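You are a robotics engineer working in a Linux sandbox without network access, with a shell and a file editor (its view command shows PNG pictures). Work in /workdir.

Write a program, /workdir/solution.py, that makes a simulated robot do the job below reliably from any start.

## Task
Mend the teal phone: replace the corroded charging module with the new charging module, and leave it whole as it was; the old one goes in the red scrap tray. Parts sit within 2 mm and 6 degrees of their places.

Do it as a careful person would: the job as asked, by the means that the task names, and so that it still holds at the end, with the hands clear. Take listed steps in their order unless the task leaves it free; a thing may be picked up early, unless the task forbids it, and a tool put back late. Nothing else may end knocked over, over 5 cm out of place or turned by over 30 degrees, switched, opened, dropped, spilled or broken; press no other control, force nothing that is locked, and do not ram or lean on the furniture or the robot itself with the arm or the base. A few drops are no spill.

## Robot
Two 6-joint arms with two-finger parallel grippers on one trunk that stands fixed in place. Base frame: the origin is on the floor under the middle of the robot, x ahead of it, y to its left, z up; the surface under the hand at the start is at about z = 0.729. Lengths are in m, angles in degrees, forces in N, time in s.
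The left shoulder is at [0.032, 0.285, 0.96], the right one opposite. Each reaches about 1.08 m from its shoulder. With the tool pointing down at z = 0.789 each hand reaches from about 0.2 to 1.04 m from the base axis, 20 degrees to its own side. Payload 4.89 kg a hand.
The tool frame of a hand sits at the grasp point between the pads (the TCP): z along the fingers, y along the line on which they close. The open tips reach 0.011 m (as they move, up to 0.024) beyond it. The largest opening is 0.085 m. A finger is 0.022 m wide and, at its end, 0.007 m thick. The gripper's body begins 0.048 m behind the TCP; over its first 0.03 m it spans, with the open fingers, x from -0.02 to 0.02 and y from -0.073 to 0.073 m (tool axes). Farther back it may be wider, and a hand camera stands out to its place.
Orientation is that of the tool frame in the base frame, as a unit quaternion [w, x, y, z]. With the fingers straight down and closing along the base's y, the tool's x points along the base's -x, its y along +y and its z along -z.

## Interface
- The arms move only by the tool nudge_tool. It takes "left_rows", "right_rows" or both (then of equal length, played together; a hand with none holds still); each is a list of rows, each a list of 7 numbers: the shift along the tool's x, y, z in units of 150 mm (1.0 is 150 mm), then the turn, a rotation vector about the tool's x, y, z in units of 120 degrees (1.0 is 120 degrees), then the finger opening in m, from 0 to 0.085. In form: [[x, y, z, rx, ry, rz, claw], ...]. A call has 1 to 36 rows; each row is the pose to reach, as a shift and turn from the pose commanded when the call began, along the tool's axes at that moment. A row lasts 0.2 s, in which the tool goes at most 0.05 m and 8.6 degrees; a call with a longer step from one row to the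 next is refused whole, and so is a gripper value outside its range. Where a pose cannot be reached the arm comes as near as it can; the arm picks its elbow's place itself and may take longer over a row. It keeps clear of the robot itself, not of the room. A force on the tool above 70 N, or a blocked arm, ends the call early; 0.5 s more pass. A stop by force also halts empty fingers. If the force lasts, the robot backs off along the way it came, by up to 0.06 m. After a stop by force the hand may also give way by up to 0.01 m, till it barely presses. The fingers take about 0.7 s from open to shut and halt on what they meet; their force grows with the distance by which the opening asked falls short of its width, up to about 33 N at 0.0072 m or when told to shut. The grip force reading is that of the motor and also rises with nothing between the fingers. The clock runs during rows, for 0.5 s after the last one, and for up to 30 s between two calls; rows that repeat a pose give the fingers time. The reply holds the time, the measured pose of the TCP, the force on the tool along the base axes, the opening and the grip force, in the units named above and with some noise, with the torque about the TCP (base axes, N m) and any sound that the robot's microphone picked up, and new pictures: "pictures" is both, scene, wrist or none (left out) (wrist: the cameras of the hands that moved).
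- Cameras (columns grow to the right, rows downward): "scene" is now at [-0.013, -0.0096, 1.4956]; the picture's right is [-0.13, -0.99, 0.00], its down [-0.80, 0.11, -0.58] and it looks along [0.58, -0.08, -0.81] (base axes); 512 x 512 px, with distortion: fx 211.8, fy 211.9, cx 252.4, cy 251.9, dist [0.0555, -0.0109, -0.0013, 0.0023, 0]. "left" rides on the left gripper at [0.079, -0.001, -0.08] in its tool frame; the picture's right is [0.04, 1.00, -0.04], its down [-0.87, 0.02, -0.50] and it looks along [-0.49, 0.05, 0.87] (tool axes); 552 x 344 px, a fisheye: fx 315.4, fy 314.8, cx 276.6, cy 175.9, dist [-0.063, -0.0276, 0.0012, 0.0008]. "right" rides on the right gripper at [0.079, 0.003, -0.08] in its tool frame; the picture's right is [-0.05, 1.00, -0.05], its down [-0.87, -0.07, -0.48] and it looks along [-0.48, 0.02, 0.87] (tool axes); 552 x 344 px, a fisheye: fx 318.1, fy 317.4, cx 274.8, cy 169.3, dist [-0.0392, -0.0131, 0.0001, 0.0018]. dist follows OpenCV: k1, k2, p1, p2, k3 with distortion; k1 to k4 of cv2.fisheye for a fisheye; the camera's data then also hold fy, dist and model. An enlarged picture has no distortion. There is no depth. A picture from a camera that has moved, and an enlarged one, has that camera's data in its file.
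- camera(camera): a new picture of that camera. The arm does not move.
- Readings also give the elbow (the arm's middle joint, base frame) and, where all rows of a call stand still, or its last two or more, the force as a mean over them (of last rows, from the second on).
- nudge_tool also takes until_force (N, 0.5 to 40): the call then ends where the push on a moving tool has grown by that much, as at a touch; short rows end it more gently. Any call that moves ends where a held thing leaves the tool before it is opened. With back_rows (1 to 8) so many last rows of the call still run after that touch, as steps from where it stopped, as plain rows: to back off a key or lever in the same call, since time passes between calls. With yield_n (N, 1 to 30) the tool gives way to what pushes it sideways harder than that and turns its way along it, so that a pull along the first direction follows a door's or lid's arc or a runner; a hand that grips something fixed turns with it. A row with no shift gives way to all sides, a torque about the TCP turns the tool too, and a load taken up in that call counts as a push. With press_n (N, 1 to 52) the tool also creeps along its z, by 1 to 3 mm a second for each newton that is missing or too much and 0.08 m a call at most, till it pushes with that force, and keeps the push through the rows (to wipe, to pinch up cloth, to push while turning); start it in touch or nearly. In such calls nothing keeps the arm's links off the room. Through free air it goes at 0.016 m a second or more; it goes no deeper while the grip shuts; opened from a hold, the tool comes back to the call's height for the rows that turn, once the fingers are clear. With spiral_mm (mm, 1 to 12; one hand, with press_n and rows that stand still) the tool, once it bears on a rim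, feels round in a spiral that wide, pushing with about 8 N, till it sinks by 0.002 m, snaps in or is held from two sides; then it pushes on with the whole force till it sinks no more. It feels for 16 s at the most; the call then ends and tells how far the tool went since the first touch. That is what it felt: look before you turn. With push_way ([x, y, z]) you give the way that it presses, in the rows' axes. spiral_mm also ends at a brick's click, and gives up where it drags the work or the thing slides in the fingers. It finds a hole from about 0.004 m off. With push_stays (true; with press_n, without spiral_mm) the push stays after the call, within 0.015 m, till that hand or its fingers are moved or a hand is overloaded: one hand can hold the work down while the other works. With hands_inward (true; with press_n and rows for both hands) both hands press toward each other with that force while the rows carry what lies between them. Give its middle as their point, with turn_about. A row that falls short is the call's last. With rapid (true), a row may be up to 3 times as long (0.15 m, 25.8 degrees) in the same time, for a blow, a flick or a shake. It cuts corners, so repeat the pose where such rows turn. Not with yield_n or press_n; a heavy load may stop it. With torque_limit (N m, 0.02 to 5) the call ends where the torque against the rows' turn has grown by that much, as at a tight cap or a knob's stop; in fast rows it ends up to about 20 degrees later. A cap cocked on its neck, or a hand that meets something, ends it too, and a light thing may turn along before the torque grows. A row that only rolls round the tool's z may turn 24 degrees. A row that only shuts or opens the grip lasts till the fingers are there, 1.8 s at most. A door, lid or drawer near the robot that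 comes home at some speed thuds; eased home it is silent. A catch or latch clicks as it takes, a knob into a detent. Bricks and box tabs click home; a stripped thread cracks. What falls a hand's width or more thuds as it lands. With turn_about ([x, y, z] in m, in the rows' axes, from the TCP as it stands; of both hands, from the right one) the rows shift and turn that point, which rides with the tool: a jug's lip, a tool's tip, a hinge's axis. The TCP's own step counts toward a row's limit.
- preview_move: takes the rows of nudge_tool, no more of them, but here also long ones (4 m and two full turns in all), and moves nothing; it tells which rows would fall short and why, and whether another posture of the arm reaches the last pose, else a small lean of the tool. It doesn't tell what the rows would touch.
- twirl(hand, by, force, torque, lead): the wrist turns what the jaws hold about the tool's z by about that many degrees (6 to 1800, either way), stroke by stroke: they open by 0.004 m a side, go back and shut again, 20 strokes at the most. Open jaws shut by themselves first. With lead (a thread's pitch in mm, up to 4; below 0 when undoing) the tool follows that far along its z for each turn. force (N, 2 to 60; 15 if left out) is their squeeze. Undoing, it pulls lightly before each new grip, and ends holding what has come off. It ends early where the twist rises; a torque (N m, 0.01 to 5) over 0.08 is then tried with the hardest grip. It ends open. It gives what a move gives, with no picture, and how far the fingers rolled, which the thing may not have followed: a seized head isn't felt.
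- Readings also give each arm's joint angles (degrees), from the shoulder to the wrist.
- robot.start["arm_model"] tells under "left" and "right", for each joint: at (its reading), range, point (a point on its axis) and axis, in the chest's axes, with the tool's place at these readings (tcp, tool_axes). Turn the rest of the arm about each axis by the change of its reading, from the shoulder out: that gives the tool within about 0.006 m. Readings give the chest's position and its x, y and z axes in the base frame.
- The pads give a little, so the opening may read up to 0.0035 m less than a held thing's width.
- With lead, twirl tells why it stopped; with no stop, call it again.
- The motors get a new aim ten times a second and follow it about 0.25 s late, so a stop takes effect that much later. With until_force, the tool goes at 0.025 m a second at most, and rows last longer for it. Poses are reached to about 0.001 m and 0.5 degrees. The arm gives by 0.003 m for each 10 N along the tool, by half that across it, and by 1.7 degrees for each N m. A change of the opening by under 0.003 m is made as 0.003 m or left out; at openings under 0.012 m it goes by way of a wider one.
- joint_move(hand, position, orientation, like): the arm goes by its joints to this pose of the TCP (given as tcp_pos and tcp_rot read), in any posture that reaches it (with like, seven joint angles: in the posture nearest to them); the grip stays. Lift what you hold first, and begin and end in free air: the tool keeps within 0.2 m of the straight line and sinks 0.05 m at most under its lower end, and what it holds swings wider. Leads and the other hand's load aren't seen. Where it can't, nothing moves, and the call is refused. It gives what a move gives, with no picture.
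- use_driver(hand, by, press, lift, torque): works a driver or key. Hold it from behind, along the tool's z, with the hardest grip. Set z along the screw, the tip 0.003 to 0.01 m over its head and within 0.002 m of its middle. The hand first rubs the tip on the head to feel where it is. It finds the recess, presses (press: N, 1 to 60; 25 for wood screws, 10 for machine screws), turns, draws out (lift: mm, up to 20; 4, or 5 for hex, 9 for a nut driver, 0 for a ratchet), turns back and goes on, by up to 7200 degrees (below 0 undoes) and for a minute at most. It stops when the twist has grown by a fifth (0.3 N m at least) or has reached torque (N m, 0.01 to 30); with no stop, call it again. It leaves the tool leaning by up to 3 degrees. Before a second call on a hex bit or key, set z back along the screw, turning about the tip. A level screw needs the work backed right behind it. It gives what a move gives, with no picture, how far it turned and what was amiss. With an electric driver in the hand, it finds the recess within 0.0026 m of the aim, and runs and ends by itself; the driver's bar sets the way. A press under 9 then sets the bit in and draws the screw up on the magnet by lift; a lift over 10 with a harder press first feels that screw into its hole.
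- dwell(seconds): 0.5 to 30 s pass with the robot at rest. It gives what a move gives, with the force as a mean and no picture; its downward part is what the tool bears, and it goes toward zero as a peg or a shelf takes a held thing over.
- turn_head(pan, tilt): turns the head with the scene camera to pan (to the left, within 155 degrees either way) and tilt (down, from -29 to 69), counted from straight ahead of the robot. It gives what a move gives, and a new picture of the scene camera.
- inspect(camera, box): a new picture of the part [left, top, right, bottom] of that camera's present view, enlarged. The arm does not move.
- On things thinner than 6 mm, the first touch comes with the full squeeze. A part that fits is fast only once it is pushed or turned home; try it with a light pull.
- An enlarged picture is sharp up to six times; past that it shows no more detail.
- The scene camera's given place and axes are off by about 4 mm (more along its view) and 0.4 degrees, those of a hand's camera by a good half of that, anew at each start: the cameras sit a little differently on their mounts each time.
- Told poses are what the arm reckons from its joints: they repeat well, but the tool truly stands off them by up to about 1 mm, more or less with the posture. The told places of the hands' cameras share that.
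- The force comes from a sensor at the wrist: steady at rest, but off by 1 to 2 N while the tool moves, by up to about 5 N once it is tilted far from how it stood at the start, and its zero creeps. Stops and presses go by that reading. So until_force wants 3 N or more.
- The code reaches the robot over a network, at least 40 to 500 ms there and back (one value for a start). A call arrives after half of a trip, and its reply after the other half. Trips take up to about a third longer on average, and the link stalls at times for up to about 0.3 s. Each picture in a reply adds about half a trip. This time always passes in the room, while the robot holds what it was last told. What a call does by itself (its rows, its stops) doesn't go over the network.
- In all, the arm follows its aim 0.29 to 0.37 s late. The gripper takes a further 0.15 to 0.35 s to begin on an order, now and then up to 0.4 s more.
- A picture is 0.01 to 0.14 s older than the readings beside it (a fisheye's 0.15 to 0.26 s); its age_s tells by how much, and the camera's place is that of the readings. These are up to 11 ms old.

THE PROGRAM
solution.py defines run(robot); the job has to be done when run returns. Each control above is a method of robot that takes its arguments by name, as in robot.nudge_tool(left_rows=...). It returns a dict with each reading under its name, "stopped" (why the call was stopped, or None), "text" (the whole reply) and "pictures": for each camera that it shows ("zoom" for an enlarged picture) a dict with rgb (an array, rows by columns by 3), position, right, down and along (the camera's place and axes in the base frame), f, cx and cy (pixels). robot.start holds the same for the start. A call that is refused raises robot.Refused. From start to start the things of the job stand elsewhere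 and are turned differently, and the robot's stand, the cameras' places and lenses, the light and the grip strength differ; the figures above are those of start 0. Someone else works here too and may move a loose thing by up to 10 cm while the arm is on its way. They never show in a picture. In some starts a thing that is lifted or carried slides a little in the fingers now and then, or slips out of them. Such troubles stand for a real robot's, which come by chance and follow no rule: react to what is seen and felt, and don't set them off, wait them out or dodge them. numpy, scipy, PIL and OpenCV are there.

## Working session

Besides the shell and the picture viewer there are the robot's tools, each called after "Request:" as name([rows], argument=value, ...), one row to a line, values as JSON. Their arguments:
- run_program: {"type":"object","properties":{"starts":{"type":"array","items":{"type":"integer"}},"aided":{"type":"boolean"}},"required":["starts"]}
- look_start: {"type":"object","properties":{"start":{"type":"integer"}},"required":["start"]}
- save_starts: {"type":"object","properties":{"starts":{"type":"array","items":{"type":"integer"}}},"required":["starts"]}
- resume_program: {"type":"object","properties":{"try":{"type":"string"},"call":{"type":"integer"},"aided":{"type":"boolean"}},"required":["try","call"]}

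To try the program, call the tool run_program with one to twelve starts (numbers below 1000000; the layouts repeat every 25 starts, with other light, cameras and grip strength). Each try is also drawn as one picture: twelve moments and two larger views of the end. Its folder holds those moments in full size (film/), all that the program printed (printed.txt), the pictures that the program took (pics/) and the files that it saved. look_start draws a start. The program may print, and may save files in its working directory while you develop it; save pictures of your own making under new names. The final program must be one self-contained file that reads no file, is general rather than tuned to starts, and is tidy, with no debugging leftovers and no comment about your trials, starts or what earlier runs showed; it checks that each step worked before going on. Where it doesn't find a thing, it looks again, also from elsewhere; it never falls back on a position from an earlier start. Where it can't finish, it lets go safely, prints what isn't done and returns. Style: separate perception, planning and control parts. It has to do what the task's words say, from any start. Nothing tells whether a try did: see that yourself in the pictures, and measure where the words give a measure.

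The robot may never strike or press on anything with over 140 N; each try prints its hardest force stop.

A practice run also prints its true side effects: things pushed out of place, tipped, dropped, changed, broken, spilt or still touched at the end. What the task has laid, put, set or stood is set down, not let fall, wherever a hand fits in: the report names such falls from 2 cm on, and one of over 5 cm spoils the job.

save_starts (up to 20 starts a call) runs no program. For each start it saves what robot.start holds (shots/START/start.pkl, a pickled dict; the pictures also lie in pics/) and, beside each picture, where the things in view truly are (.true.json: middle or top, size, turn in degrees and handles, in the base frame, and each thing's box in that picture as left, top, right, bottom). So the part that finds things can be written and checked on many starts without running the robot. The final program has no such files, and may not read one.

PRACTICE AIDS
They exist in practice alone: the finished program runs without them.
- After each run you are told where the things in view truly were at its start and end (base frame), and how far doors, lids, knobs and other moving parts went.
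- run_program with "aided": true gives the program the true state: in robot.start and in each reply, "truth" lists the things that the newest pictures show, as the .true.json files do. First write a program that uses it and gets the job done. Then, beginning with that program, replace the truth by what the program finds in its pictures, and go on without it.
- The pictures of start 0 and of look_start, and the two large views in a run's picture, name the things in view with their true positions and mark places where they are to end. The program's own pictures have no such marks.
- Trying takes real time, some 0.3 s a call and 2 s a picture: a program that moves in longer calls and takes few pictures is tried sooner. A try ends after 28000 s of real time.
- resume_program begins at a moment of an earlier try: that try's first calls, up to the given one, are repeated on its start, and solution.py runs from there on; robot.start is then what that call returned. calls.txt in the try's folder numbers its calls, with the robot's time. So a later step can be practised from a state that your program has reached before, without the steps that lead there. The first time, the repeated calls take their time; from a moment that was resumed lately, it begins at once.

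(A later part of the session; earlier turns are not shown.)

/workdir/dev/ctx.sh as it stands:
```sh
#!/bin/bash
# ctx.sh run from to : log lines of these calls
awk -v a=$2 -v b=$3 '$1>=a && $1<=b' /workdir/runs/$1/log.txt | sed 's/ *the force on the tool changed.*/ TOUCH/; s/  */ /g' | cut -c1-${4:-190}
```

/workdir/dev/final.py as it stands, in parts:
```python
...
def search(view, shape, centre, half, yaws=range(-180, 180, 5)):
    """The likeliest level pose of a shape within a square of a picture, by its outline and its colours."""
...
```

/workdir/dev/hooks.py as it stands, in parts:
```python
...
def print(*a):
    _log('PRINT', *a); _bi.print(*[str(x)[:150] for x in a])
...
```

Request:
run_program(starts=[13,36,37,39,150,152,153])

```text
start 13: the program ran to its end; ended at 637 s after 361 calls; force stops 0; side effects: none; picture: runs/038_start13/film.png
truly, at the start (base frame, m): charging module middle [0.846, -0.008, 0.743], turned -85.0 degrees; teal back cover middle [0.868, 0.13, 0.757], turned -94.0 degrees; scrap top [0.926, -0.091, 0.737], turned -103.0 degrees; phone holder middle [0.868, 0.13, 0.742], turned -94.0 degrees; port repair parts board middle [0.9, 0.125, 0.733], turned -85.0 degrees
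truly, at the end (base frame, m): phone body middle [0.868, 0.13, 0.754], turned -94.0 degrees; charging module middle [0.824, 0.133, 0.755], turned -94.0 degrees; teal back cover middle [0.868, 0.13, 0.757], turned -94.0 degrees; corroded charging module middle [0.933, -0.092, 0.739], turned -58.0 degrees; scrap top [0.926, -0.091, 0.737], turned -103.0 degrees
Trying again: stopped in row 5 (left hand): the held thing left the tool; the commanded pose is now the measured one
Trying again: the fingers did not close on the corroded module
Trying again: the fingers did not close on the corroded module
Trying again: the fingers did not close on the corroded module
Trying again: the fingers did not close on the corroded module
Trying again: the fingers did not close on the corroded module
Trying again: the battery does not get down into its seat
The phone is mended and the corroded module lies in the scrap tray.

start 36: the program ran to its end; ended at 607 s after 274 calls; force stops 0; side effects: none; picture: runs/038_start36/film.png
truly, at the start (base frame, m): phone body middle [0.789, 0.096, 0.759], turned -104.0 degrees; charging module middle [0.758, -0.031, 0.746], turned -92.0 degrees; teal back cover middle [0.789, 0.096, 0.762], turned -104.0 degrees; scrap top [0.853, -0.117, 0.741], turned 21.0 degrees; red scrap tray middle [0.853, -0.117, 0.747], turned 21.0 degrees; phone holder middle [0.789, 0.096, 0.746], turned -104.0 degrees
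truly, at the end (base frame, m): phone body middle [0.79, 0.096, 0.759], turned -104.0 degrees; charging module middle [0.746, 0.107, 0.759], turned -104.0 degrees; teal back cover middle [0.79, 0.096, 0.762], turned -104.0 degrees; corroded charging module middle [0.858, -0.116, 0.743], turned -62.0 degrees; scrap top [0.853, -0.117, 0.741], turned 21.0 degrees
The phone is mended and the corroded module lies in the scrap tray.

start 37: the program ran to its end; ended at 518 s after 274 calls; force stops 0; side effects: none; picture: runs/038_start37/film.png
truly, at the start (base frame, m): phone body middle [0.63, 0.115, 0.756], turned -79.0 degrees; charging module middle [0.578, -0.009, 0.742], turned -90.0 degrees; teal back cover middle [0.63, 0.115, 0.759], turned -79.0 degrees; scrap top [0.662, -0.089, 0.736], turned -91.0 degrees; red scrap tray middle [0.662, -0.089, 0.742], turned -91.0 degrees; phone holder middle [0.63, 0.115, 0.742], turned -79.0 degrees; port repair parts board middle [0.635, 0.124, 0.732], turned -86.0 degrees
truly, at the end (base frame, m): phone body middle [0.631, 0.115, 0.756], turned -80.0 degrees; charging module middle [0.584, 0.107, 0.756], turned -79.0 degrees; teal back cover middle [0.631, 0.115, 0.759], turned -79.0 degrees; corroded charging module middle [0.659, -0.094, 0.739], turned -180.0 degrees; scrap top [0.663, -0.089, 0.736], turned -91.0 degrees
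The phone is mended and the corroded module lies in the scrap tray.

start 39: the program ran to its end; ended at 543 s after 270 calls; force stops 0; side effects: none; picture: runs/038_start39/film.png
truly, at the start (base frame, m): phone body middle [0.676, 0.157, 0.767], turned -66.0 degrees; charging module middle [0.635, 0.001, 0.755], turned -93.0 degrees; teal back cover middle [0.676, 0.157, 0.771], turned -66.0 degrees; scrap top [0.731, -0.085, 0.75], turned 154.0 degrees; red scrap tray middle [0.731, -0.085, 0.756], turned 154.0 degrees; phone holder middle [0.676, 0.157, 0.755], turned -66.0 degrees; port repair parts board middle [0.688, 0.138, 0.746], turned -83.0 degrees
truly, at the end (base frame, m): phone body middle [0.676, 0.157, 0.767], turned -66.0 degrees; charging module middle [0.635, 0.139, 0.768], turned -66.0 degrees; teal back cover middle [0.676, 0.157, 0.771], turned -66.0 degrees; corroded charging module middle [0.732, -0.089, 0.752], turned -115.0 degrees; scrap top [0.731, -0.085, 0.75], turned 154.0 degrees
The phone is mended and the corroded module lies in the scrap tray.

start 150: the program ran to its end; ended at 648 s after 346 calls; force stops 0; side effects: none; picture: runs/038_start150/film.png
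truly, at the start (base frame, m): phone body middle [0.61, 0.039, 0.76], turned -108.0 degrees; charging module middle [0.57, -0.068, 0.746], turned -83.0 degrees; teal back cover middle [0.61, 0.039, 0.764], turned -108.0 degrees; scrap top [0.636, -0.201, 0.741], turned 148.0 degrees; red scrap tray middle [0.636, -0.201, 0.747], turned 148.0 degrees; phone holder middle [0.61, 0.039, 0.747], turned -108.0 degrees; port repair parts board middle [0.63, 0.058, 0.736], turned -91.0 degrees; port repair leaflet middle [0.898, 0.04, 0.862], turned -94.0 degrees
truly, at the end (base frame, m): phone body middle [0.61, 0.039, 0.76], turned -108.0 degrees; charging module middle [0.564, 0.054, 0.761], turned -107.0 degrees; teal back cover middle [0.61, 0.039, 0.764], turned -108.0 degrees; corroded charging module middle [0.638, -0.209, 0.743], turned -125.0 degrees; scrap top [0.637, -0.201, 0.741], turned 147.0 degrees
Trying again: stopped in row 1 (right hand): the held thing left the tool; the commanded pose is now the measured one
Trying again: the fingers did not close on the corroded module
Trying again: the fingers did not close on the corroded module
Trying again: stopped in row 1 (right hand): the held thing left the tool; the commanded pose is now the measured one
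Trying again: the fingers did not close on the new module
Trying again: the speaker box does not lie in its seat
The phone is mended and the corroded module lies in the scrap tray.

start 152: the program ran to its end; ended at 588 s after 310 calls; force stops 0; side effects: none; picture: runs/038_start152/film.png
truly, at the start (base frame, m): phone body middle [0.656, 0.053, 0.755], turned -78.0 degrees; charging module middle [0.6, -0.086, 0.741], turned -86.0 degrees; teal back cover middle [0.656, 0.053, 0.758], turned -78.0 degrees; scrap top [0.7, -0.172, 0.735], turned 151.0 degrees; red scrap tray middle [0.7, -0.172, 0.741], turned 151.0 degrees; phone holder middle [0.656, 0.053, 0.741], turned -78.0 degrees; port repair parts board middle [0.652, 0.052, 0.731], turned -86.0 degrees; port repair leaflet middle [0.919, 0.07, 0.856], turned -83.0 degrees
truly, at the end (base frame, m): phone body middle [0.656, 0.053, 0.755], turned -78.0 degrees; charging module middle [0.609, 0.043, 0.755], turned -78.0 degrees; teal back cover middle [0.656, 0.053, 0.758], turned -78.0 degrees; corroded charging module middle [0.702, -0.177, 0.737], turned -120.0 degrees; scrap top [0.7, -0.172, 0.735], turned 151.0 degrees
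Trying again: the link strip has tipped in the fingers
The phone is mended and the corroded module lies in the scrap tray.

start 153: the program ran to its end; ended at 615 s after 357 calls; force stops 0; side effects: none; picture: runs/038_start153/film.png
truly, at the start (base frame, m): phone body middle [0.69, 0.018, 0.768], turned -81.0 degrees; charging module middle [0.639, -0.098, 0.756], turned -115.0 degrees; teal back cover middle [0.69, 0.018, 0.772], turned -81.0 degrees; scrap top [0.7, -0.202, 0.75], turned -52.0 degrees; red scrap tray middle [0.7, -0.202, 0.756], turned -52.0 degrees; phone holder middle [0.69, 0.018, 0.755], turned -81.0 degrees; port repair parts board middle [0.695, 0.033, 0.746], turned -87.0 degrees
truly, at the end (base frame, m): phone body middle [0.691, 0.018, 0.768], turned -81.0 degrees; charging module middle [0.646, 0.012, 0.769], turned -81.0 degrees; teal back cover middle [0.691, 0.018, 0.772], turned -81.0 degrees; corroded charging module middle [0.702, -0.205, 0.752], turned -140.0 degrees; scrap top [0.7, -0.202, 0.75], turned -52.0 degrees
Trying again: stopped in row 18 (right hand): the held thing left the tool; the commanded pose is now the measured one
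Trying again: stopped in row 1 (right hand): the held thing left the tool; the commanded pose is now the measured one
Trying again: the fingers did not close on the corroded module
Trying again: the link strip does not lie in its seat
Trying again: stopped in row 5 (right hand): the held thing left the tool; the commanded pose is now the measured one
The phone is mended and the corroded module lies in the scrap tray.
```

```bash
cd /workdir && for s in 13 36 37 39 150 152 153; do echo "--- $s"; grep -h " hand \| survey \|touch_off" runs/038_start$s/log.txt | sed 's/  */ /g' | awk '/survey/{n=n" "$4; l=$0; next} /touch/{print n, l} {print}' | cut -c1-150; done; grep -n PRINT runs/038_start13/log.txt | cut -c1-60; dev/ctx.sh 038_start13 88 150 150 | grep -v "let_go\|== \|-grasp" | awk '{ $2=""; print }' | head -64
```

```text
--- 13
 6 9.8 hand left phone 0.851 tray 1.006 span 0.800
 4 6 10 12  20 36.3 survey 12 (867.8 130.0 750.6 | -3.6 0.0 0.0) scale 0.9028 cam (1.1 0.4 1.3 | -0.1 0.4 0.1) miss 0.023
 24 44.9 touch_off 0.72 None
--- 36
 6 11.1 hand left phone 0.784 tray 0.952 span 0.800
 4 6 10 12  20 44.0 survey 12 (789.6 96.6 756.3 | -13.9 0.0 0.0) scale 0.9271 cam (2.4 1.4 0.6 | -0.1 0.2 -0.1) miss 0.018
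 24 54.9 touch_off -0.31 None
--- 37
 6 9.9 hand left phone 0.644 tray 0.790 span 0.800
 4 6 10 12  20 37.7 survey 12 (629.9 115.1 758.2 | 10.6 0.0 0.0) scale 0.9887 cam (1.6 2.7 1.2 | 0.2 -0.2 -0.2) miss 0.036
 24 48.6 touch_off -6.25 None
--- 39
 6 11.1 hand left phone 0.685 tray 0.857 span 0.800
 6 8 12 14  20 40.8 survey 14 (675.0 157.7 765.2 | 24.1 0.0 0.0) scale 0.9240 cam (-2.2 1.6 -0.2 | -0.3 -0.1 0.1) miss 0.021
 24 51.1 touch_off -1.08 None
--- 150
 6 9.5 hand right phone 0.724 tray 0.627 span 0.572
 4 6 10 12  19 36.2 survey 12 (609.7 38.6 759.0 | -17.7 0.0 0.0) scale 0.9995 cam (0.2 -1.5 -3.3 | 0.0 -0.2 -0.1) miss 0.042
 23 46.2 touch_off -1.93 None
--- 152
 6 10.2 hand right phone 0.759 tray 0.685 span 0.636
 4 6 9 9  19 37.9 survey 9 (655.8 51.7 758.7 | 11.8 0.0 0.0) scale 0.9947 cam (2.4 -0.7 0.4 | -0.1 0.1 0.2) miss 0.054
 23 49.2 touch_off -6.56 None
--- 153
 6 8.8 hand right phone 0.757 tray 0.675 span 0.607
 3 5 8 8 8 11  24 41.4 survey 11 (689.0 18.6 768.7 | 8.6 0.0 0.0) scale 0.9328 cam (-0.2 1.5 1.7 | -0.0 0.1 -0.2) miss 0.050
 28 52.4 touch_off -3.69 None
173: 98 184.3 PRINT Trying again: stopped in row 5 (left han
186:107 201.1 PRINT Trying again: the fingers did not close 
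200:117 217.7 PRINT Trying again: the fingers did not close 
213:126 234.2 PRINT Trying again: the fingers did not close 
226:135 250.2 PRINT Trying again: the fingers did not close 
240:145 268.2 PRINT Trying again: the fingers did not close 
496:284 505.0 PRINT Trying again: the battery does not get d
633:360 630.8 PRINT The phone is mended and the corroded mod
88  mvL F tip (-270.1 121.1 -23.6 | -0.1 0.1 0.3) err [ 0.23 -0.22 0. ] w 13.3/8.3 g 17 f [0.5 0.2 0.9] : TOUCH
88  rest -1.4
89  mvL tip (-270.1 121.1 -23.4 | -0.1 0.1 0.3) err [ 0.23 -0.22 0. ] w 19.6/19.3 g 0 f [0.2 0.3 0.1]
90  mvL tip (-270.0 121.3 19.0 | -0.1 0.0 0.3) err [ 0.13 -0.42 -0.46] w 19.6/19.3 g 0 f [ 0.4 -0.1 -0.5]
91  mvL tip (-47.8 -0.1 27.7 | 89.8 0.1 0.1) err [0.12 0.07 0.4 ] w 36.4/36.8 g 0 f [0.5 0.3 0.4]
92  fit corroded module [18] score 0.97 seat (-0.7 -0.2 0.7 | -0.1 -0.1 -0.4) chg (-0.7 -0.2 0.7 | -0.1 -0.1 -0.4)
93  mvL tip (-48.4 0.1 18.4 | 89.8 -0.4 0.1) err [ 0.06 -0.16 0.34] w 24.4/24.8 g 0 f [0.3 0.3 0.2]
94  mvL F tip (-48.6 -0.3 9.6 | 90.3 0.1 0.1) err [ 0.26 0.04 -0.1 ] w 24.4/24.8 g 0 f [ 0.6 0.4 -0.1]
95  mvL F tip (-47.6 -0.2 3.0 | 90.3 0.1 0.2) err [-0.84 0.04 -0.1 ] w 24.4/24.8 g 0 f [ 0.4 -0.2 0.5]
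96  mvL tip (-48.1 -0.2 3.1 | 90.3 0.1 0.2) err [-0.34 0.04 -0.3 ] w 20.8/19.8 g 4 f [-1.4 0.2 0.6]
97  mvL tip (-47.9 -0.2 3.2 | 90.2 0.0 0.2) err [-0.44 0.04 -0.4 ] w 20.8/15.8 g 20 f [ 1.1 -0.1 0.1]
97  hold Hold(width=23.0, depth=3.6, at=(0, 0), yaw=90, play=4, lean=0)
98  mvL tip (-47.8 0.5 14.4 | 90.2 0.0 0.2) err [0. 0. 0.] w 14.0/15.8 g 0 f [0.1 0.1 0. ] : the held thing left the tool; the comman
98  PRINT Trying again: stopped in row 5 (left hand): the held thing left the tool; the commanded pose is now the measured one
99  mvL tip (-47.7 0.6 14.5 | 90.2 0.0 0.2) err [-0.1 -0.1 0.4] w 25.2/24.8 g 0 f [ 0.2 0. -0.3]
100  mvL tip (-47.5 0.5 26.3 | 90.2 0.0 0.2) err [-0.3 0. 0.6] w 25.2/24.8 g 0 f [ 0.3 -0.1 -0.1]
101  mvL tip (-47.5 0.4 29.9 | 0.3 0.0 0.1) err [-0.18 -0.33 -0.07] w 54.0/53.7 g 0 f [ 0.7 0.2 -0.3]
102  fit corroded module [19] score 0.98 seat (0.2 0.3 -0.6 | -0.3 -0.1 0.1) chg (0.2 0.3 -0.6 | -0.3 -0.1 0.1)
103  mvL tip (-47.6 0.5 20.3 | -0.2 0.0 0.1) err [ 0.12 -0.1 0.04] w 41.2/40.7 g 0 f [ 0.8 0.1 -0.2]
104  mvL F tip (-47.5 0.4 8.6 | -0.2 0.0 0.1) err [ 0.02 0. -0.07] w 41.2/40.7 g 0 f [ 0.5 -0.3 0. ]
105  mvL F tip (-47.4 0.3 2.2 | -0.2 -0.0 0.0) err [-0.08 0. -0.07] w 41.2/40.7 g 0 f [0.6 0.3 1.4]
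106  mvL tip (-47.2 -0.3 4.9 | -0.2 -0.1 0.1) err [-0.18 0.7 -3.77] w 32.8/36.7 g 2 f [-0.5 0.2 8.3]
107  mvL tip (-47.2 -0.1 5.1 | -0.2 -0.2 0.1) err [-0.18 0.5 -4.27] w 28.3/29.7 g 2 f [-0.8 0.3 8.5]
107  PRINT Trying again: the fingers did not close on the corroded module
108  mvL tip (-47.2 -0.1 5.1 | -0.2 -0.2 0.1) err [-0.18 0.5 -4.27] w 28.3/29.7 g 2 f [-0.8 0.3 8.8]
109  mvL tip (-47.0 -0.4 22.5 | -0.2 -0.1 0.1) err [0. 0. 0.] w 30.8/29.7 g 0 f [ 0.5 -0.2 -0.3] : the held thing left the tool; the comman
110  mvL tip (-47.1 -0.2 25.1 | -0.2 -0.1 0.1) err [-0.1 0.1 0.1] w 30.8/29.7 g 0 f [ 0.8 0.2 -0.4]
111  mvL tip (-47.6 0.1 27.5 | 89.7 -0.1 0.1) err [0.12 0.3 0.1 ] w 36.8/36.8 g 0 f [ 0.8 0.4 -0.2]
112  fit corroded module [20] score 0.98 seat (-0.5 -0.1 0.6 | -0.1 -0.2 -0.5) chg (-0.7 -0.5 1.2 | 0.2 -0.2 -0.5)
113  mvL tip (-48.6 0.2 19.1 | 89.7 -0.1 0.1) err [ 0.38 -0.34 -0.36] w 24.8/24.8 g 0 f [ 1. 0.2 -0.4]
114  mvL F tip (-48.0 -0.2 9.3 | 90.2 -0.1 0.1) err [-0.22 0.06 0.14] w 24.8/24.8 g 0 f [0.8 0.1 0.6]
115  mvL F tip (-48.1 0.0 3.2 | 90.2 -0.1 0.1) err [-0.12 -0.14 -0.36] w 24.8/24.8 g 0 f [0.5 0.1 0.3]
116  mvL tip (-48.0 0.2 3.5 | 90.1 0.3 -0.0) err [-0.22 -0.44 -0.86] w 20.0/19.8 g 0 f [0.6 0.5 2.9]
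117  mvL tip (-48.1 -0.1 5.0 | 90.1 0.3 -0.0) err [-0.12 -0.14 -2.56] w 11.6/12.8 g 0 f [-0.5 0.6 6.1]
117  PRINT Trying again: the fingers did not close on the corroded module
118  mvL tip (-48.0 -0.0 5.0 | 90.1 0.3 -0.0) err [-0.22 -0.24 -2.56] w 11.6/12.8 g 0 f [0. 0.7 6.2]
119  mvL tip (-47.9 -0.1 25.1 | 90.2 0.3 -0.0) err [-0.1 0.1 -0.1] w 12.0/12.8 g 0 f [ 0. 0.3 -0.3]
120  mvL tip (-48.1 -0.4 30.6 | 0.1 0.1 -0.2) err [-0.12 0.16 -0.14] w 54.0/53.7 g 0 f [0.7 0.4 0. ]
121  fit corroded module [21] score 0.98 seat (-0.0 0.4 -0.3 | -0.1 0.0 0.3) chg (0.5 0.5 -1.0 | -0.0 0.0 0.3)
122  mvL tip (-48.1 0.5 19.9 | 0.1 0.1 -0.2) err [ 0.32 -0.23 0.44] w 41.2/40.7 g 0 f [0.4 0.3 0.1]
123  mvL F tip (-47.8 0.6 8.7 | -0.3 0.1 0.3) err [ 0.02 -0.03 0.09] w 41.2/40.7 g 0 f [0.9 0. 0.5]
124  mvL F tip (-47.2 0.6 3.0 | -0.3 0.1 0.2) err [-0.58 -0.13 -0.61] w 41.2/40.7 g 0 f [ 0.3 0.1 -0.3]
125  mvL tip (-47.0 0.2 3.5 | -0.3 0.1 0.2) err [-0.68 0.37 -1.61] w 37.6/36.7 g 1 f [ 0.8 -1.7 1.9]
126  mvL tip (-46.7 0.0 5.2 | -0.3 0.0 0.1) err [-0.98 0.47 -4.01] w 29.6/29.7 g 0 f [-0.7 -0.2 8. ]
126  PRINT Trying again: the fingers did not close on the corroded module
127  mvL tip (-46.7 0.0 5.2 | -0.3 0.0 0.1) err [-0.98 0.47 -4.01] w 29.6/29.7 g 0 f [-0.9 -0.1 8. ]
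128  mvL tip (-46.7 0.4 25.9 | -0.3 0.0 0.2) err [-0. -0.3 -0.7] w 29.6/29.7 g 0 f [ 0.3 0.2 -0.4]
129  mvL tip (-47.1 0.1 27.9 | 89.7 -0.2 0.0) err [-0.58 0.37 -0.13] w 36.4/36.8 g 0 f [ 0.7 0. -0.1]
130  fit corroded module [22] score 0.97 seat (-0.8 -0.1 0.8 | -0.1 -0.2 -0.4) chg (-0.8 -0.5 1.1 | 0.0 -0.2 -0.4)
131  mvL tip (-48.2 0.2 19.1 | 89.7 -0.2 0.0) err [-0.29 -0.2 -0.36] w 24.4/24.8 g 0 f [0.6 0.6 0.5]
132  mvL F tip (-49.1 -0.2 10.0 | 89.9 0.2 -0.0) err [ 0.61 0. -0.39] w 24.4/24.8 g 0 f [ 0.4 -0.1 0.1]
133  mvL F tip (-48.9 -0.3 3.4 | 90.2 0.3 -0.0) err [ 0.41 0. -0.39] w 24.4/24.8 g 0 f [0.7 0.5 0.1]
134  mvL tip (-48.5 -0.2 4.4 | 90.2 0.2 -0.1) err [ 0.11 0. -1.59] w 19.6/19.8 g 0 f [0.2 0.5 3.8]
135  mvL tip (-48.3 -0.3 5.1 | 90.2 0.2 -0.3) err [-0.09 0.1 -2.49] w 12.3/12.8 g 0 f [-0.6 0.8 6. ]
135  PRINT Trying again: the fingers did not close on the corroded module
136  mvL tip (-48.3 -0.4 5.1 | 90.2 0.2 -0.3) err [-0.09 0.2 -2.49] w 12.3/12.8 g 0 f [-0.7 0.6 6.1]
137  mvL tip (-48.4 -0.2 25.2 | 90.2 0.1 -0.5) err [ 0.2 -0.2 -0.1] w 12.3/12.8 g 0 f [0.4 0. 0. ]
138  mvL tip (-48.8 -0.6 30.4 | 0.3 -0.1 -0.3) err [0.41 0.3 0.24] w 54.0/53.7 g 0 f [0.6 0.4 0.1]
139  fit corroded module [23] score 0.98 seat (-0.0 0.3 -0.3 | -0.1 0.1 0.3) chg (0.8 0.4 -1.2 | 0.0 0.1 0.3)
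140  mvL tip (-48.2 0.6 20.7 | -0.2 0.0 0.2) err [ 0.52 -0.22 -0.36] w 40.8/40.7 g 0 f [0.8 0. 0.3]
141  mvL F tip (-47.9 0.7 8.7 | -0.2 0.0 0.2) err [ 0.22 -0.32 0.09] w 40.8/40.7 g 0 f [0.6 0.2 0.4]
142  mvL F tip (-47.1 0.6 2.4 | -0.2 0.0 0.2) err [-0.58 -0.12 -0.01] w 40.8/40.7 g 1 f [0.6 0. 1.5]
143  mvL tip (-47.1 0.0 2.9 | -0.2 -0.1 0.1) err [-0.48 0.38 -1.01] w 37.6/36.7 g 2 f [ 0.3 -0.7 2.7]
144  mvL tip (-47.3 -0.3 5.3 | -0.2 -0.0 0.0) err [0. 0. 0.] w 30.8/29.7 g 0 f [0.3 0.3 0.8] : the held thing left the tool; the comman
```

```bash
cd /workdir; cat > dev/modgrip.py <<'E'
import glob,re,os,sys,numpy as np
rows=[]
for r in sorted(glob.glob('/workdir/runs/0*')):
    f=r+'/log.txt'
    if not os.path.exists(f) or int(os.path.basename(r)[:3])<int(sys.argv[1]): continue
    T=open(f).read(); L=T.splitlines(); sc=re.findall(r'scale (\S+) cam',T)
    if not sc: continue
    sc=float(sc[-1])
    for i,l in enumerate(L):
        if '-grasp corroded' in l or '-grasp new' in l:
            mv=[];res='?'
            for k in L[i+1:i+14]:
                a=re.search(r'mvL? (F?)\s+tip \((\S+) (\S+) (\S+) \| (\S+) (\S+) (\S+)\) err \[(.*?)\] w (\S+)/(\S+) g (\S+) f \[(.*?)\](.*)',k)
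                if a: mv.append(a)
                if 'PRINT' in k: res=k.split('again:')[-1][:34]; break
                if '-carry' in k: res='ok'; break
            F=[j for j,a in enumerate(mv) if a[1]]
            if not F or len(mv)<F[-1]+2: continue
            d=mv[F[-1]]
            if abs(float(d[2])+50)>8 or abs(float(d[3]))>5: continue
            c=mv[F[-1]+1:F[-1]+3]; top=5.9*sc
            rows.append((abs(round(float(d[5])/90)),sc,'%s %s s%.2f lean%3d y%5.1f deep %.1f %s fz%4.1f -> %s %s'%(os.path.basename(r).replace('_start',':').ljust(7),l.split()[3][:3],sc,float(d[6]),float(d[3]),top-float(d[4]),'T' if 'force' in d[13] else '-',float(d[12].split()[2]),' '.join('%.1f(w%+.1f fz%.0f)'%(top-float(a[4]),float(a[9])-(23 if abs(float(d[5]))>45 else 41.8)*sc,float(a[12].split()[2])) for a in c),res)))
for h in (1,0):
    print('SIDES' if h else 'ENDS')
    for r in sorted(rows):
        if r[0]==h: print(r[2])
E
python3 dev/modgrip.py 34
```

```text
SIDES
038:13  cor s0.90 lean  0 y  0.0 deep 2.1 - fz 0.3 -> 1.8(w-0.8 fz3) 0.3(w-9.2 fz6)  the fingers did not close on the 
038:13  cor s0.90 lean  0 y -0.1 deep 2.5 - fz 0.6 -> 2.4(w+0.0 fz1) 2.3(w+0.0 fz1) ok
038:13  cor s0.90 lean  0 y -0.2 deep 2.3 - fz 0.5 -> 2.2(w+0.0 fz1) 2.1(w+0.0 fz0)  stopped in row 5 (left hand): the
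038:13  cor s0.90 lean  0 y -0.3 deep 1.9 - fz 0.1 -> 0.9(w-1.2 fz4) 0.2(w-8.5 fz6)  the fingers did not close on the 
038:39  cor s0.92 lean  0 y  0.1 deep 2.5 - fz 0.9 -> 2.5(w-0.2 fz1) 2.5(w-0.2 fz3) ok
038:36  cor s0.93 lean  0 y -0.6 deep 2.4 - fz 0.4 -> 2.4(w-0.0 fz1) 2.3(w-0.0 fz0) ok
038:153 cor s0.93 lean -4 y  0.1 deep 2.0 - fz 1.4 -> 1.9(w+0.0 fz0) 2.0(w+7.2 fz1)  stopped in row 1 (right hand): th
038:153 cor s0.93 lean -4 y -0.6 deep 1.1 - fz 0.0 -> 1.6(w+0.0 fz2) 1.8(w+0.0 fz0) ok
034:78  cor s0.94 lean  0 y  0.1 deep 1.2 - fz 0.2 -> 1.3(w+0.0 fz0) 1.3(w+0.0 fz0) ok
034:78  cor s0.94 lean  0 y -0.2 deep 2.7 - fz 0.8 -> 2.6(w+0.0 fz3) 2.7(w+0.0 fz3) ok
036:128 cor s0.94 lean  0 y -0.2 deep 2.3 - fz 1.4 -> 2.2(w-0.1 fz1) 2.2(w-0.1 fz1) ok
036:103 cor s0.94 lean  0 y -1.0 deep 2.2 - fz 0.3 -> 2.2(w+0.2 fz0) 2.3(w+0.2 fz1) ok
034:80  cor s0.95 lean  0 y -0.4 deep 2.4 - fz 1.3 -> 2.3(w-0.2 fz1) 2.2(w-0.2 fz3) ok
036:130 cor s0.95 lean  0 y  0.2 deep 2.7 - fz 1.0 -> 2.5(w+0.1 fz2) 2.5(w+0.1 fz3)  stopped in row 1 (right hand): th
035:105 cor s0.95 lean  0 y  0.3 deep 2.6 - fz 2.0 -> 2.5(w+0.1 fz2) 2.5(w-0.2 fz4) ok
036:129 cor s0.97 lean  0 y -0.4 deep 2.6 - fz 1.6 -> 2.5(w+0.0 fz2) 2.5(w+0.0 fz3) ok
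034:79  cor s0.97 lean  0 y -1.0 deep 2.6 - fz 0.6 -> 2.5(w+0.1 fz1) 2.4(w+0.1 fz1) ok
035:104 cor s0.97 lean  0 y -0.5 deep 2.2 - fz 0.3 -> 2.2(w-0.0 fz1) 2.2(w-0.0 fz2) ok
034:84  cor s0.97 lean  0 y -0.6 deep 2.8 - fz 1.7 -> 2.5(w+0.1 fz1) 2.5(w+0.1 fz3) ok
036:134 cor s0.97 lean  0 y -0.0 deep 2.5 - fz 0.2 -> 2.4(w-0.0 fz1) 2.4(w-0.0 fz3) ok
035:109 cor s0.97 lean  0 y -1.1 deep 1.8 - fz 0.0 -> 1.1(w-1.3 fz2) 0.2(w-5.2 fz6)  the fingers did not close on the 
036:133 cor s0.98 lean  0 y  0.2 deep 2.7 - fz 0.4 -> 2.6(w-0.1 fz1) 2.5(w-0.1 fz0) ok
034:83  cor s0.98 lean  0 y -0.2 deep 2.6 - fz 1.1 -> 2.5(w-0.1 fz2) 2.4(w-0.1 fz1) ok
035:108 cor s0.98 lean  0 y -0.0 deep 2.6 - fz 0.9 -> 2.7(w-0.2 fz1) 2.6(w-0.2 fz1) ok
034:76  cor s0.98 lean  0 y -1.0 deep 2.4 - fz 0.8 -> 2.4(w+0.2 fz1) 2.4(w-0.2 fz1) ok
035:101 cor s0.98 lean  0 y -0.9 deep 2.7 - fz 0.9 -> 2.7(w-0.2 fz1) 2.7(w-0.2 fz2) ok
036:126 cor s0.98 lean  0 y -0.5 deep 2.6 - fz 2.1 -> 2.4(w-0.0 fz0) 2.5(w-0.0 fz3) ok
035:107 cor s0.99 lean  0 y -0.2 deep 2.7 - fz 1.2 -> 2.6(w+0.1 fz3) 2.6(w+0.1 fz4) ok
034:82  cor s0.99 lean  0 y -0.9 deep 2.6 - fz 0.5 -> 2.7(w+0.1 fz-0) 2.6(w+0.1 fz3) ok
036:132 cor s0.99 lean  0 y -0.4 deep 2.8 - fz 1.7 -> 2.7(w+0.1 fz0) 2.7(w+0.1 fz2) ok
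038:37  cor s0.99 lean  0 y -0.4 deep 2.3 - fz-0.5 -> 2.3(w+0.1 fz0) 2.3(w+0.1 fz-0) ok
038:152 cor s0.99 lean  0 y -0.9 deep 2.9 - fz 3.3 -> 2.8(w+8.8 fz3) 2.8(w+0.0 fz2) ok
034:77  cor s1.00 lean  0 y -0.3 deep 2.7 - fz 0.6 -> 2.6(w-0.0 fz1) 2.6(w-0.0 fz3) ok
034:75  cor s1.00 lean  0 y -0.3 deep 2.6 - fz 0.1 -> 2.6(w+0.2 fz1) 2.6(w-0.1 fz3) ok
036:127 cor s1.00 lean  0 y -0.5 deep 2.9 - fz 1.0 -> 2.8(w-0.2 fz1) 2.8(w-0.2 fz-0) ok
038:150 cor s1.00 lean -1 y -0.6 deep 2.6 - fz 1.5 -> 2.5(w+0.2 fz0) 2.5(w+0.2 fz2) ok
038:150 cor s1.00 lean -2 y  0.3 deep 2.3 - fz 0.9 -> 2.3(w+0.2 fz1) 2.4(w+8.6 fz2)  stopped in row 1 (right hand): th
038:150 cor s1.00 lean -3 y  0.1 deep 2.4 - fz 2.7 -> -0.2(w-1.0 fz-0) 1.1(w-0.6 fz3)  the fingers did not close on the 
035:102 cor s1.00 lean  0 y -0.1 deep 2.7 - fz 0.4 -> 2.6(w-0.1 fz-0) 2.6(w-0.1 fz0) ok
035:100 cor s1.00 lean  0 y -0.0 deep 2.3 - fz-0.2 -> 2.5(w+0.2 fz-0) 2.5(w+0.2 fz0) ok
036:125 cor s1.00 lean  0 y  0.1 deep 2.8 - fz 1.2 -> 2.8(w+9.0 fz1) 2.7(w+0.1 fz3) ok
034:81  cor s1.02 lean  0 y -0.1 deep 2.6 - fz 0.6 -> 2.4(w+8.1 fz0) 2.8(w+0.1 fz1) ok
035:106 cor s1.02 lean  0 y -0.3 deep 2.6 - fz 0.2 -> 2.6(w+0.1 fz1) 2.6(w+0.1 fz2) ok
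036:131 cor s1.02 lean  0 y -0.2 deep 2.9 - fz 1.3 -> 2.7(w+0.1 fz2) 2.7(w+0.1 fz2) ok
ENDS
038:13  cor s0.90 lean  0 y  0.3 deep 3.1 - fz 1.4 -> 0.4(w-4.9 fz8) 0.2(w-9.4 fz8)  the fingers did not close on the 
038:13  cor s0.90 lean  0 y  0.6 deep 2.3 - fz-0.3 -> 1.8(w-0.1 fz2) 0.1(w-8.1 fz8)  the fingers did not close on the 
038:13  cor s0.90 lean  0 y  0.6 deep 2.9 - fz 1.5 -> 2.4(w-0.1 fz3) 0.0(w-6.9 fz1)  the fingers did not close on the 
038:153 cor s0.93 lean -1 y -0.2 deep 2.3 - fz 0.3 -> -0.1(w-4.7 fz7) -0.1(w-4.7 fz7)  the fingers did not close on the 
036:130 cor s0.95 lean  0 y  0.1 deep 2.7 - fz 0.3 -> 2.4(w-0.2 fz3) 2.3(w-0.2 fz3) ok
036:130 new s0.95 lean  0 y  0.0 deep 0.2 - fz 0.7 -> 0.7(w-0.2 fz1) -1.3(w-6.1 fz5)  the fingers did not close on the 
035:109 cor s0.97 lean  0 y  0.3 deep 2.5 - fz 0.4 -> 2.2(w-0.3 fz2) 2.2(w-0.3 fz2) ok
038:150 cor s1.00 lean -3 y  0.3 deep 2.4 - fz 0.1 -> -1.3(w-1.0 fz-0) 0.3(w-1.0 fz5)  stopped in row 1 (right hand): th
038:150 cor s1.00 lean -4 y -0.0 deep 2.4 - fz 1.1 -> 1.5(w-0.2 fz3) -0.7(w-9.0 fz2)  the fingers did not close on the 
```

```bash
cd /workdir && ls && wc -l src/* && cp -r src old/src_038
```

```text
build.sh
dev
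mont.py
old
pics
runs
shots
solution.py
src
start0
tmp
  344 src/1_model.py
  369 src/2_perception.py
  246 src/3_planning.py
  145 src/4_control.py
  227 src/5_scout.py
  319 src/6_job.py
 1650 total
```

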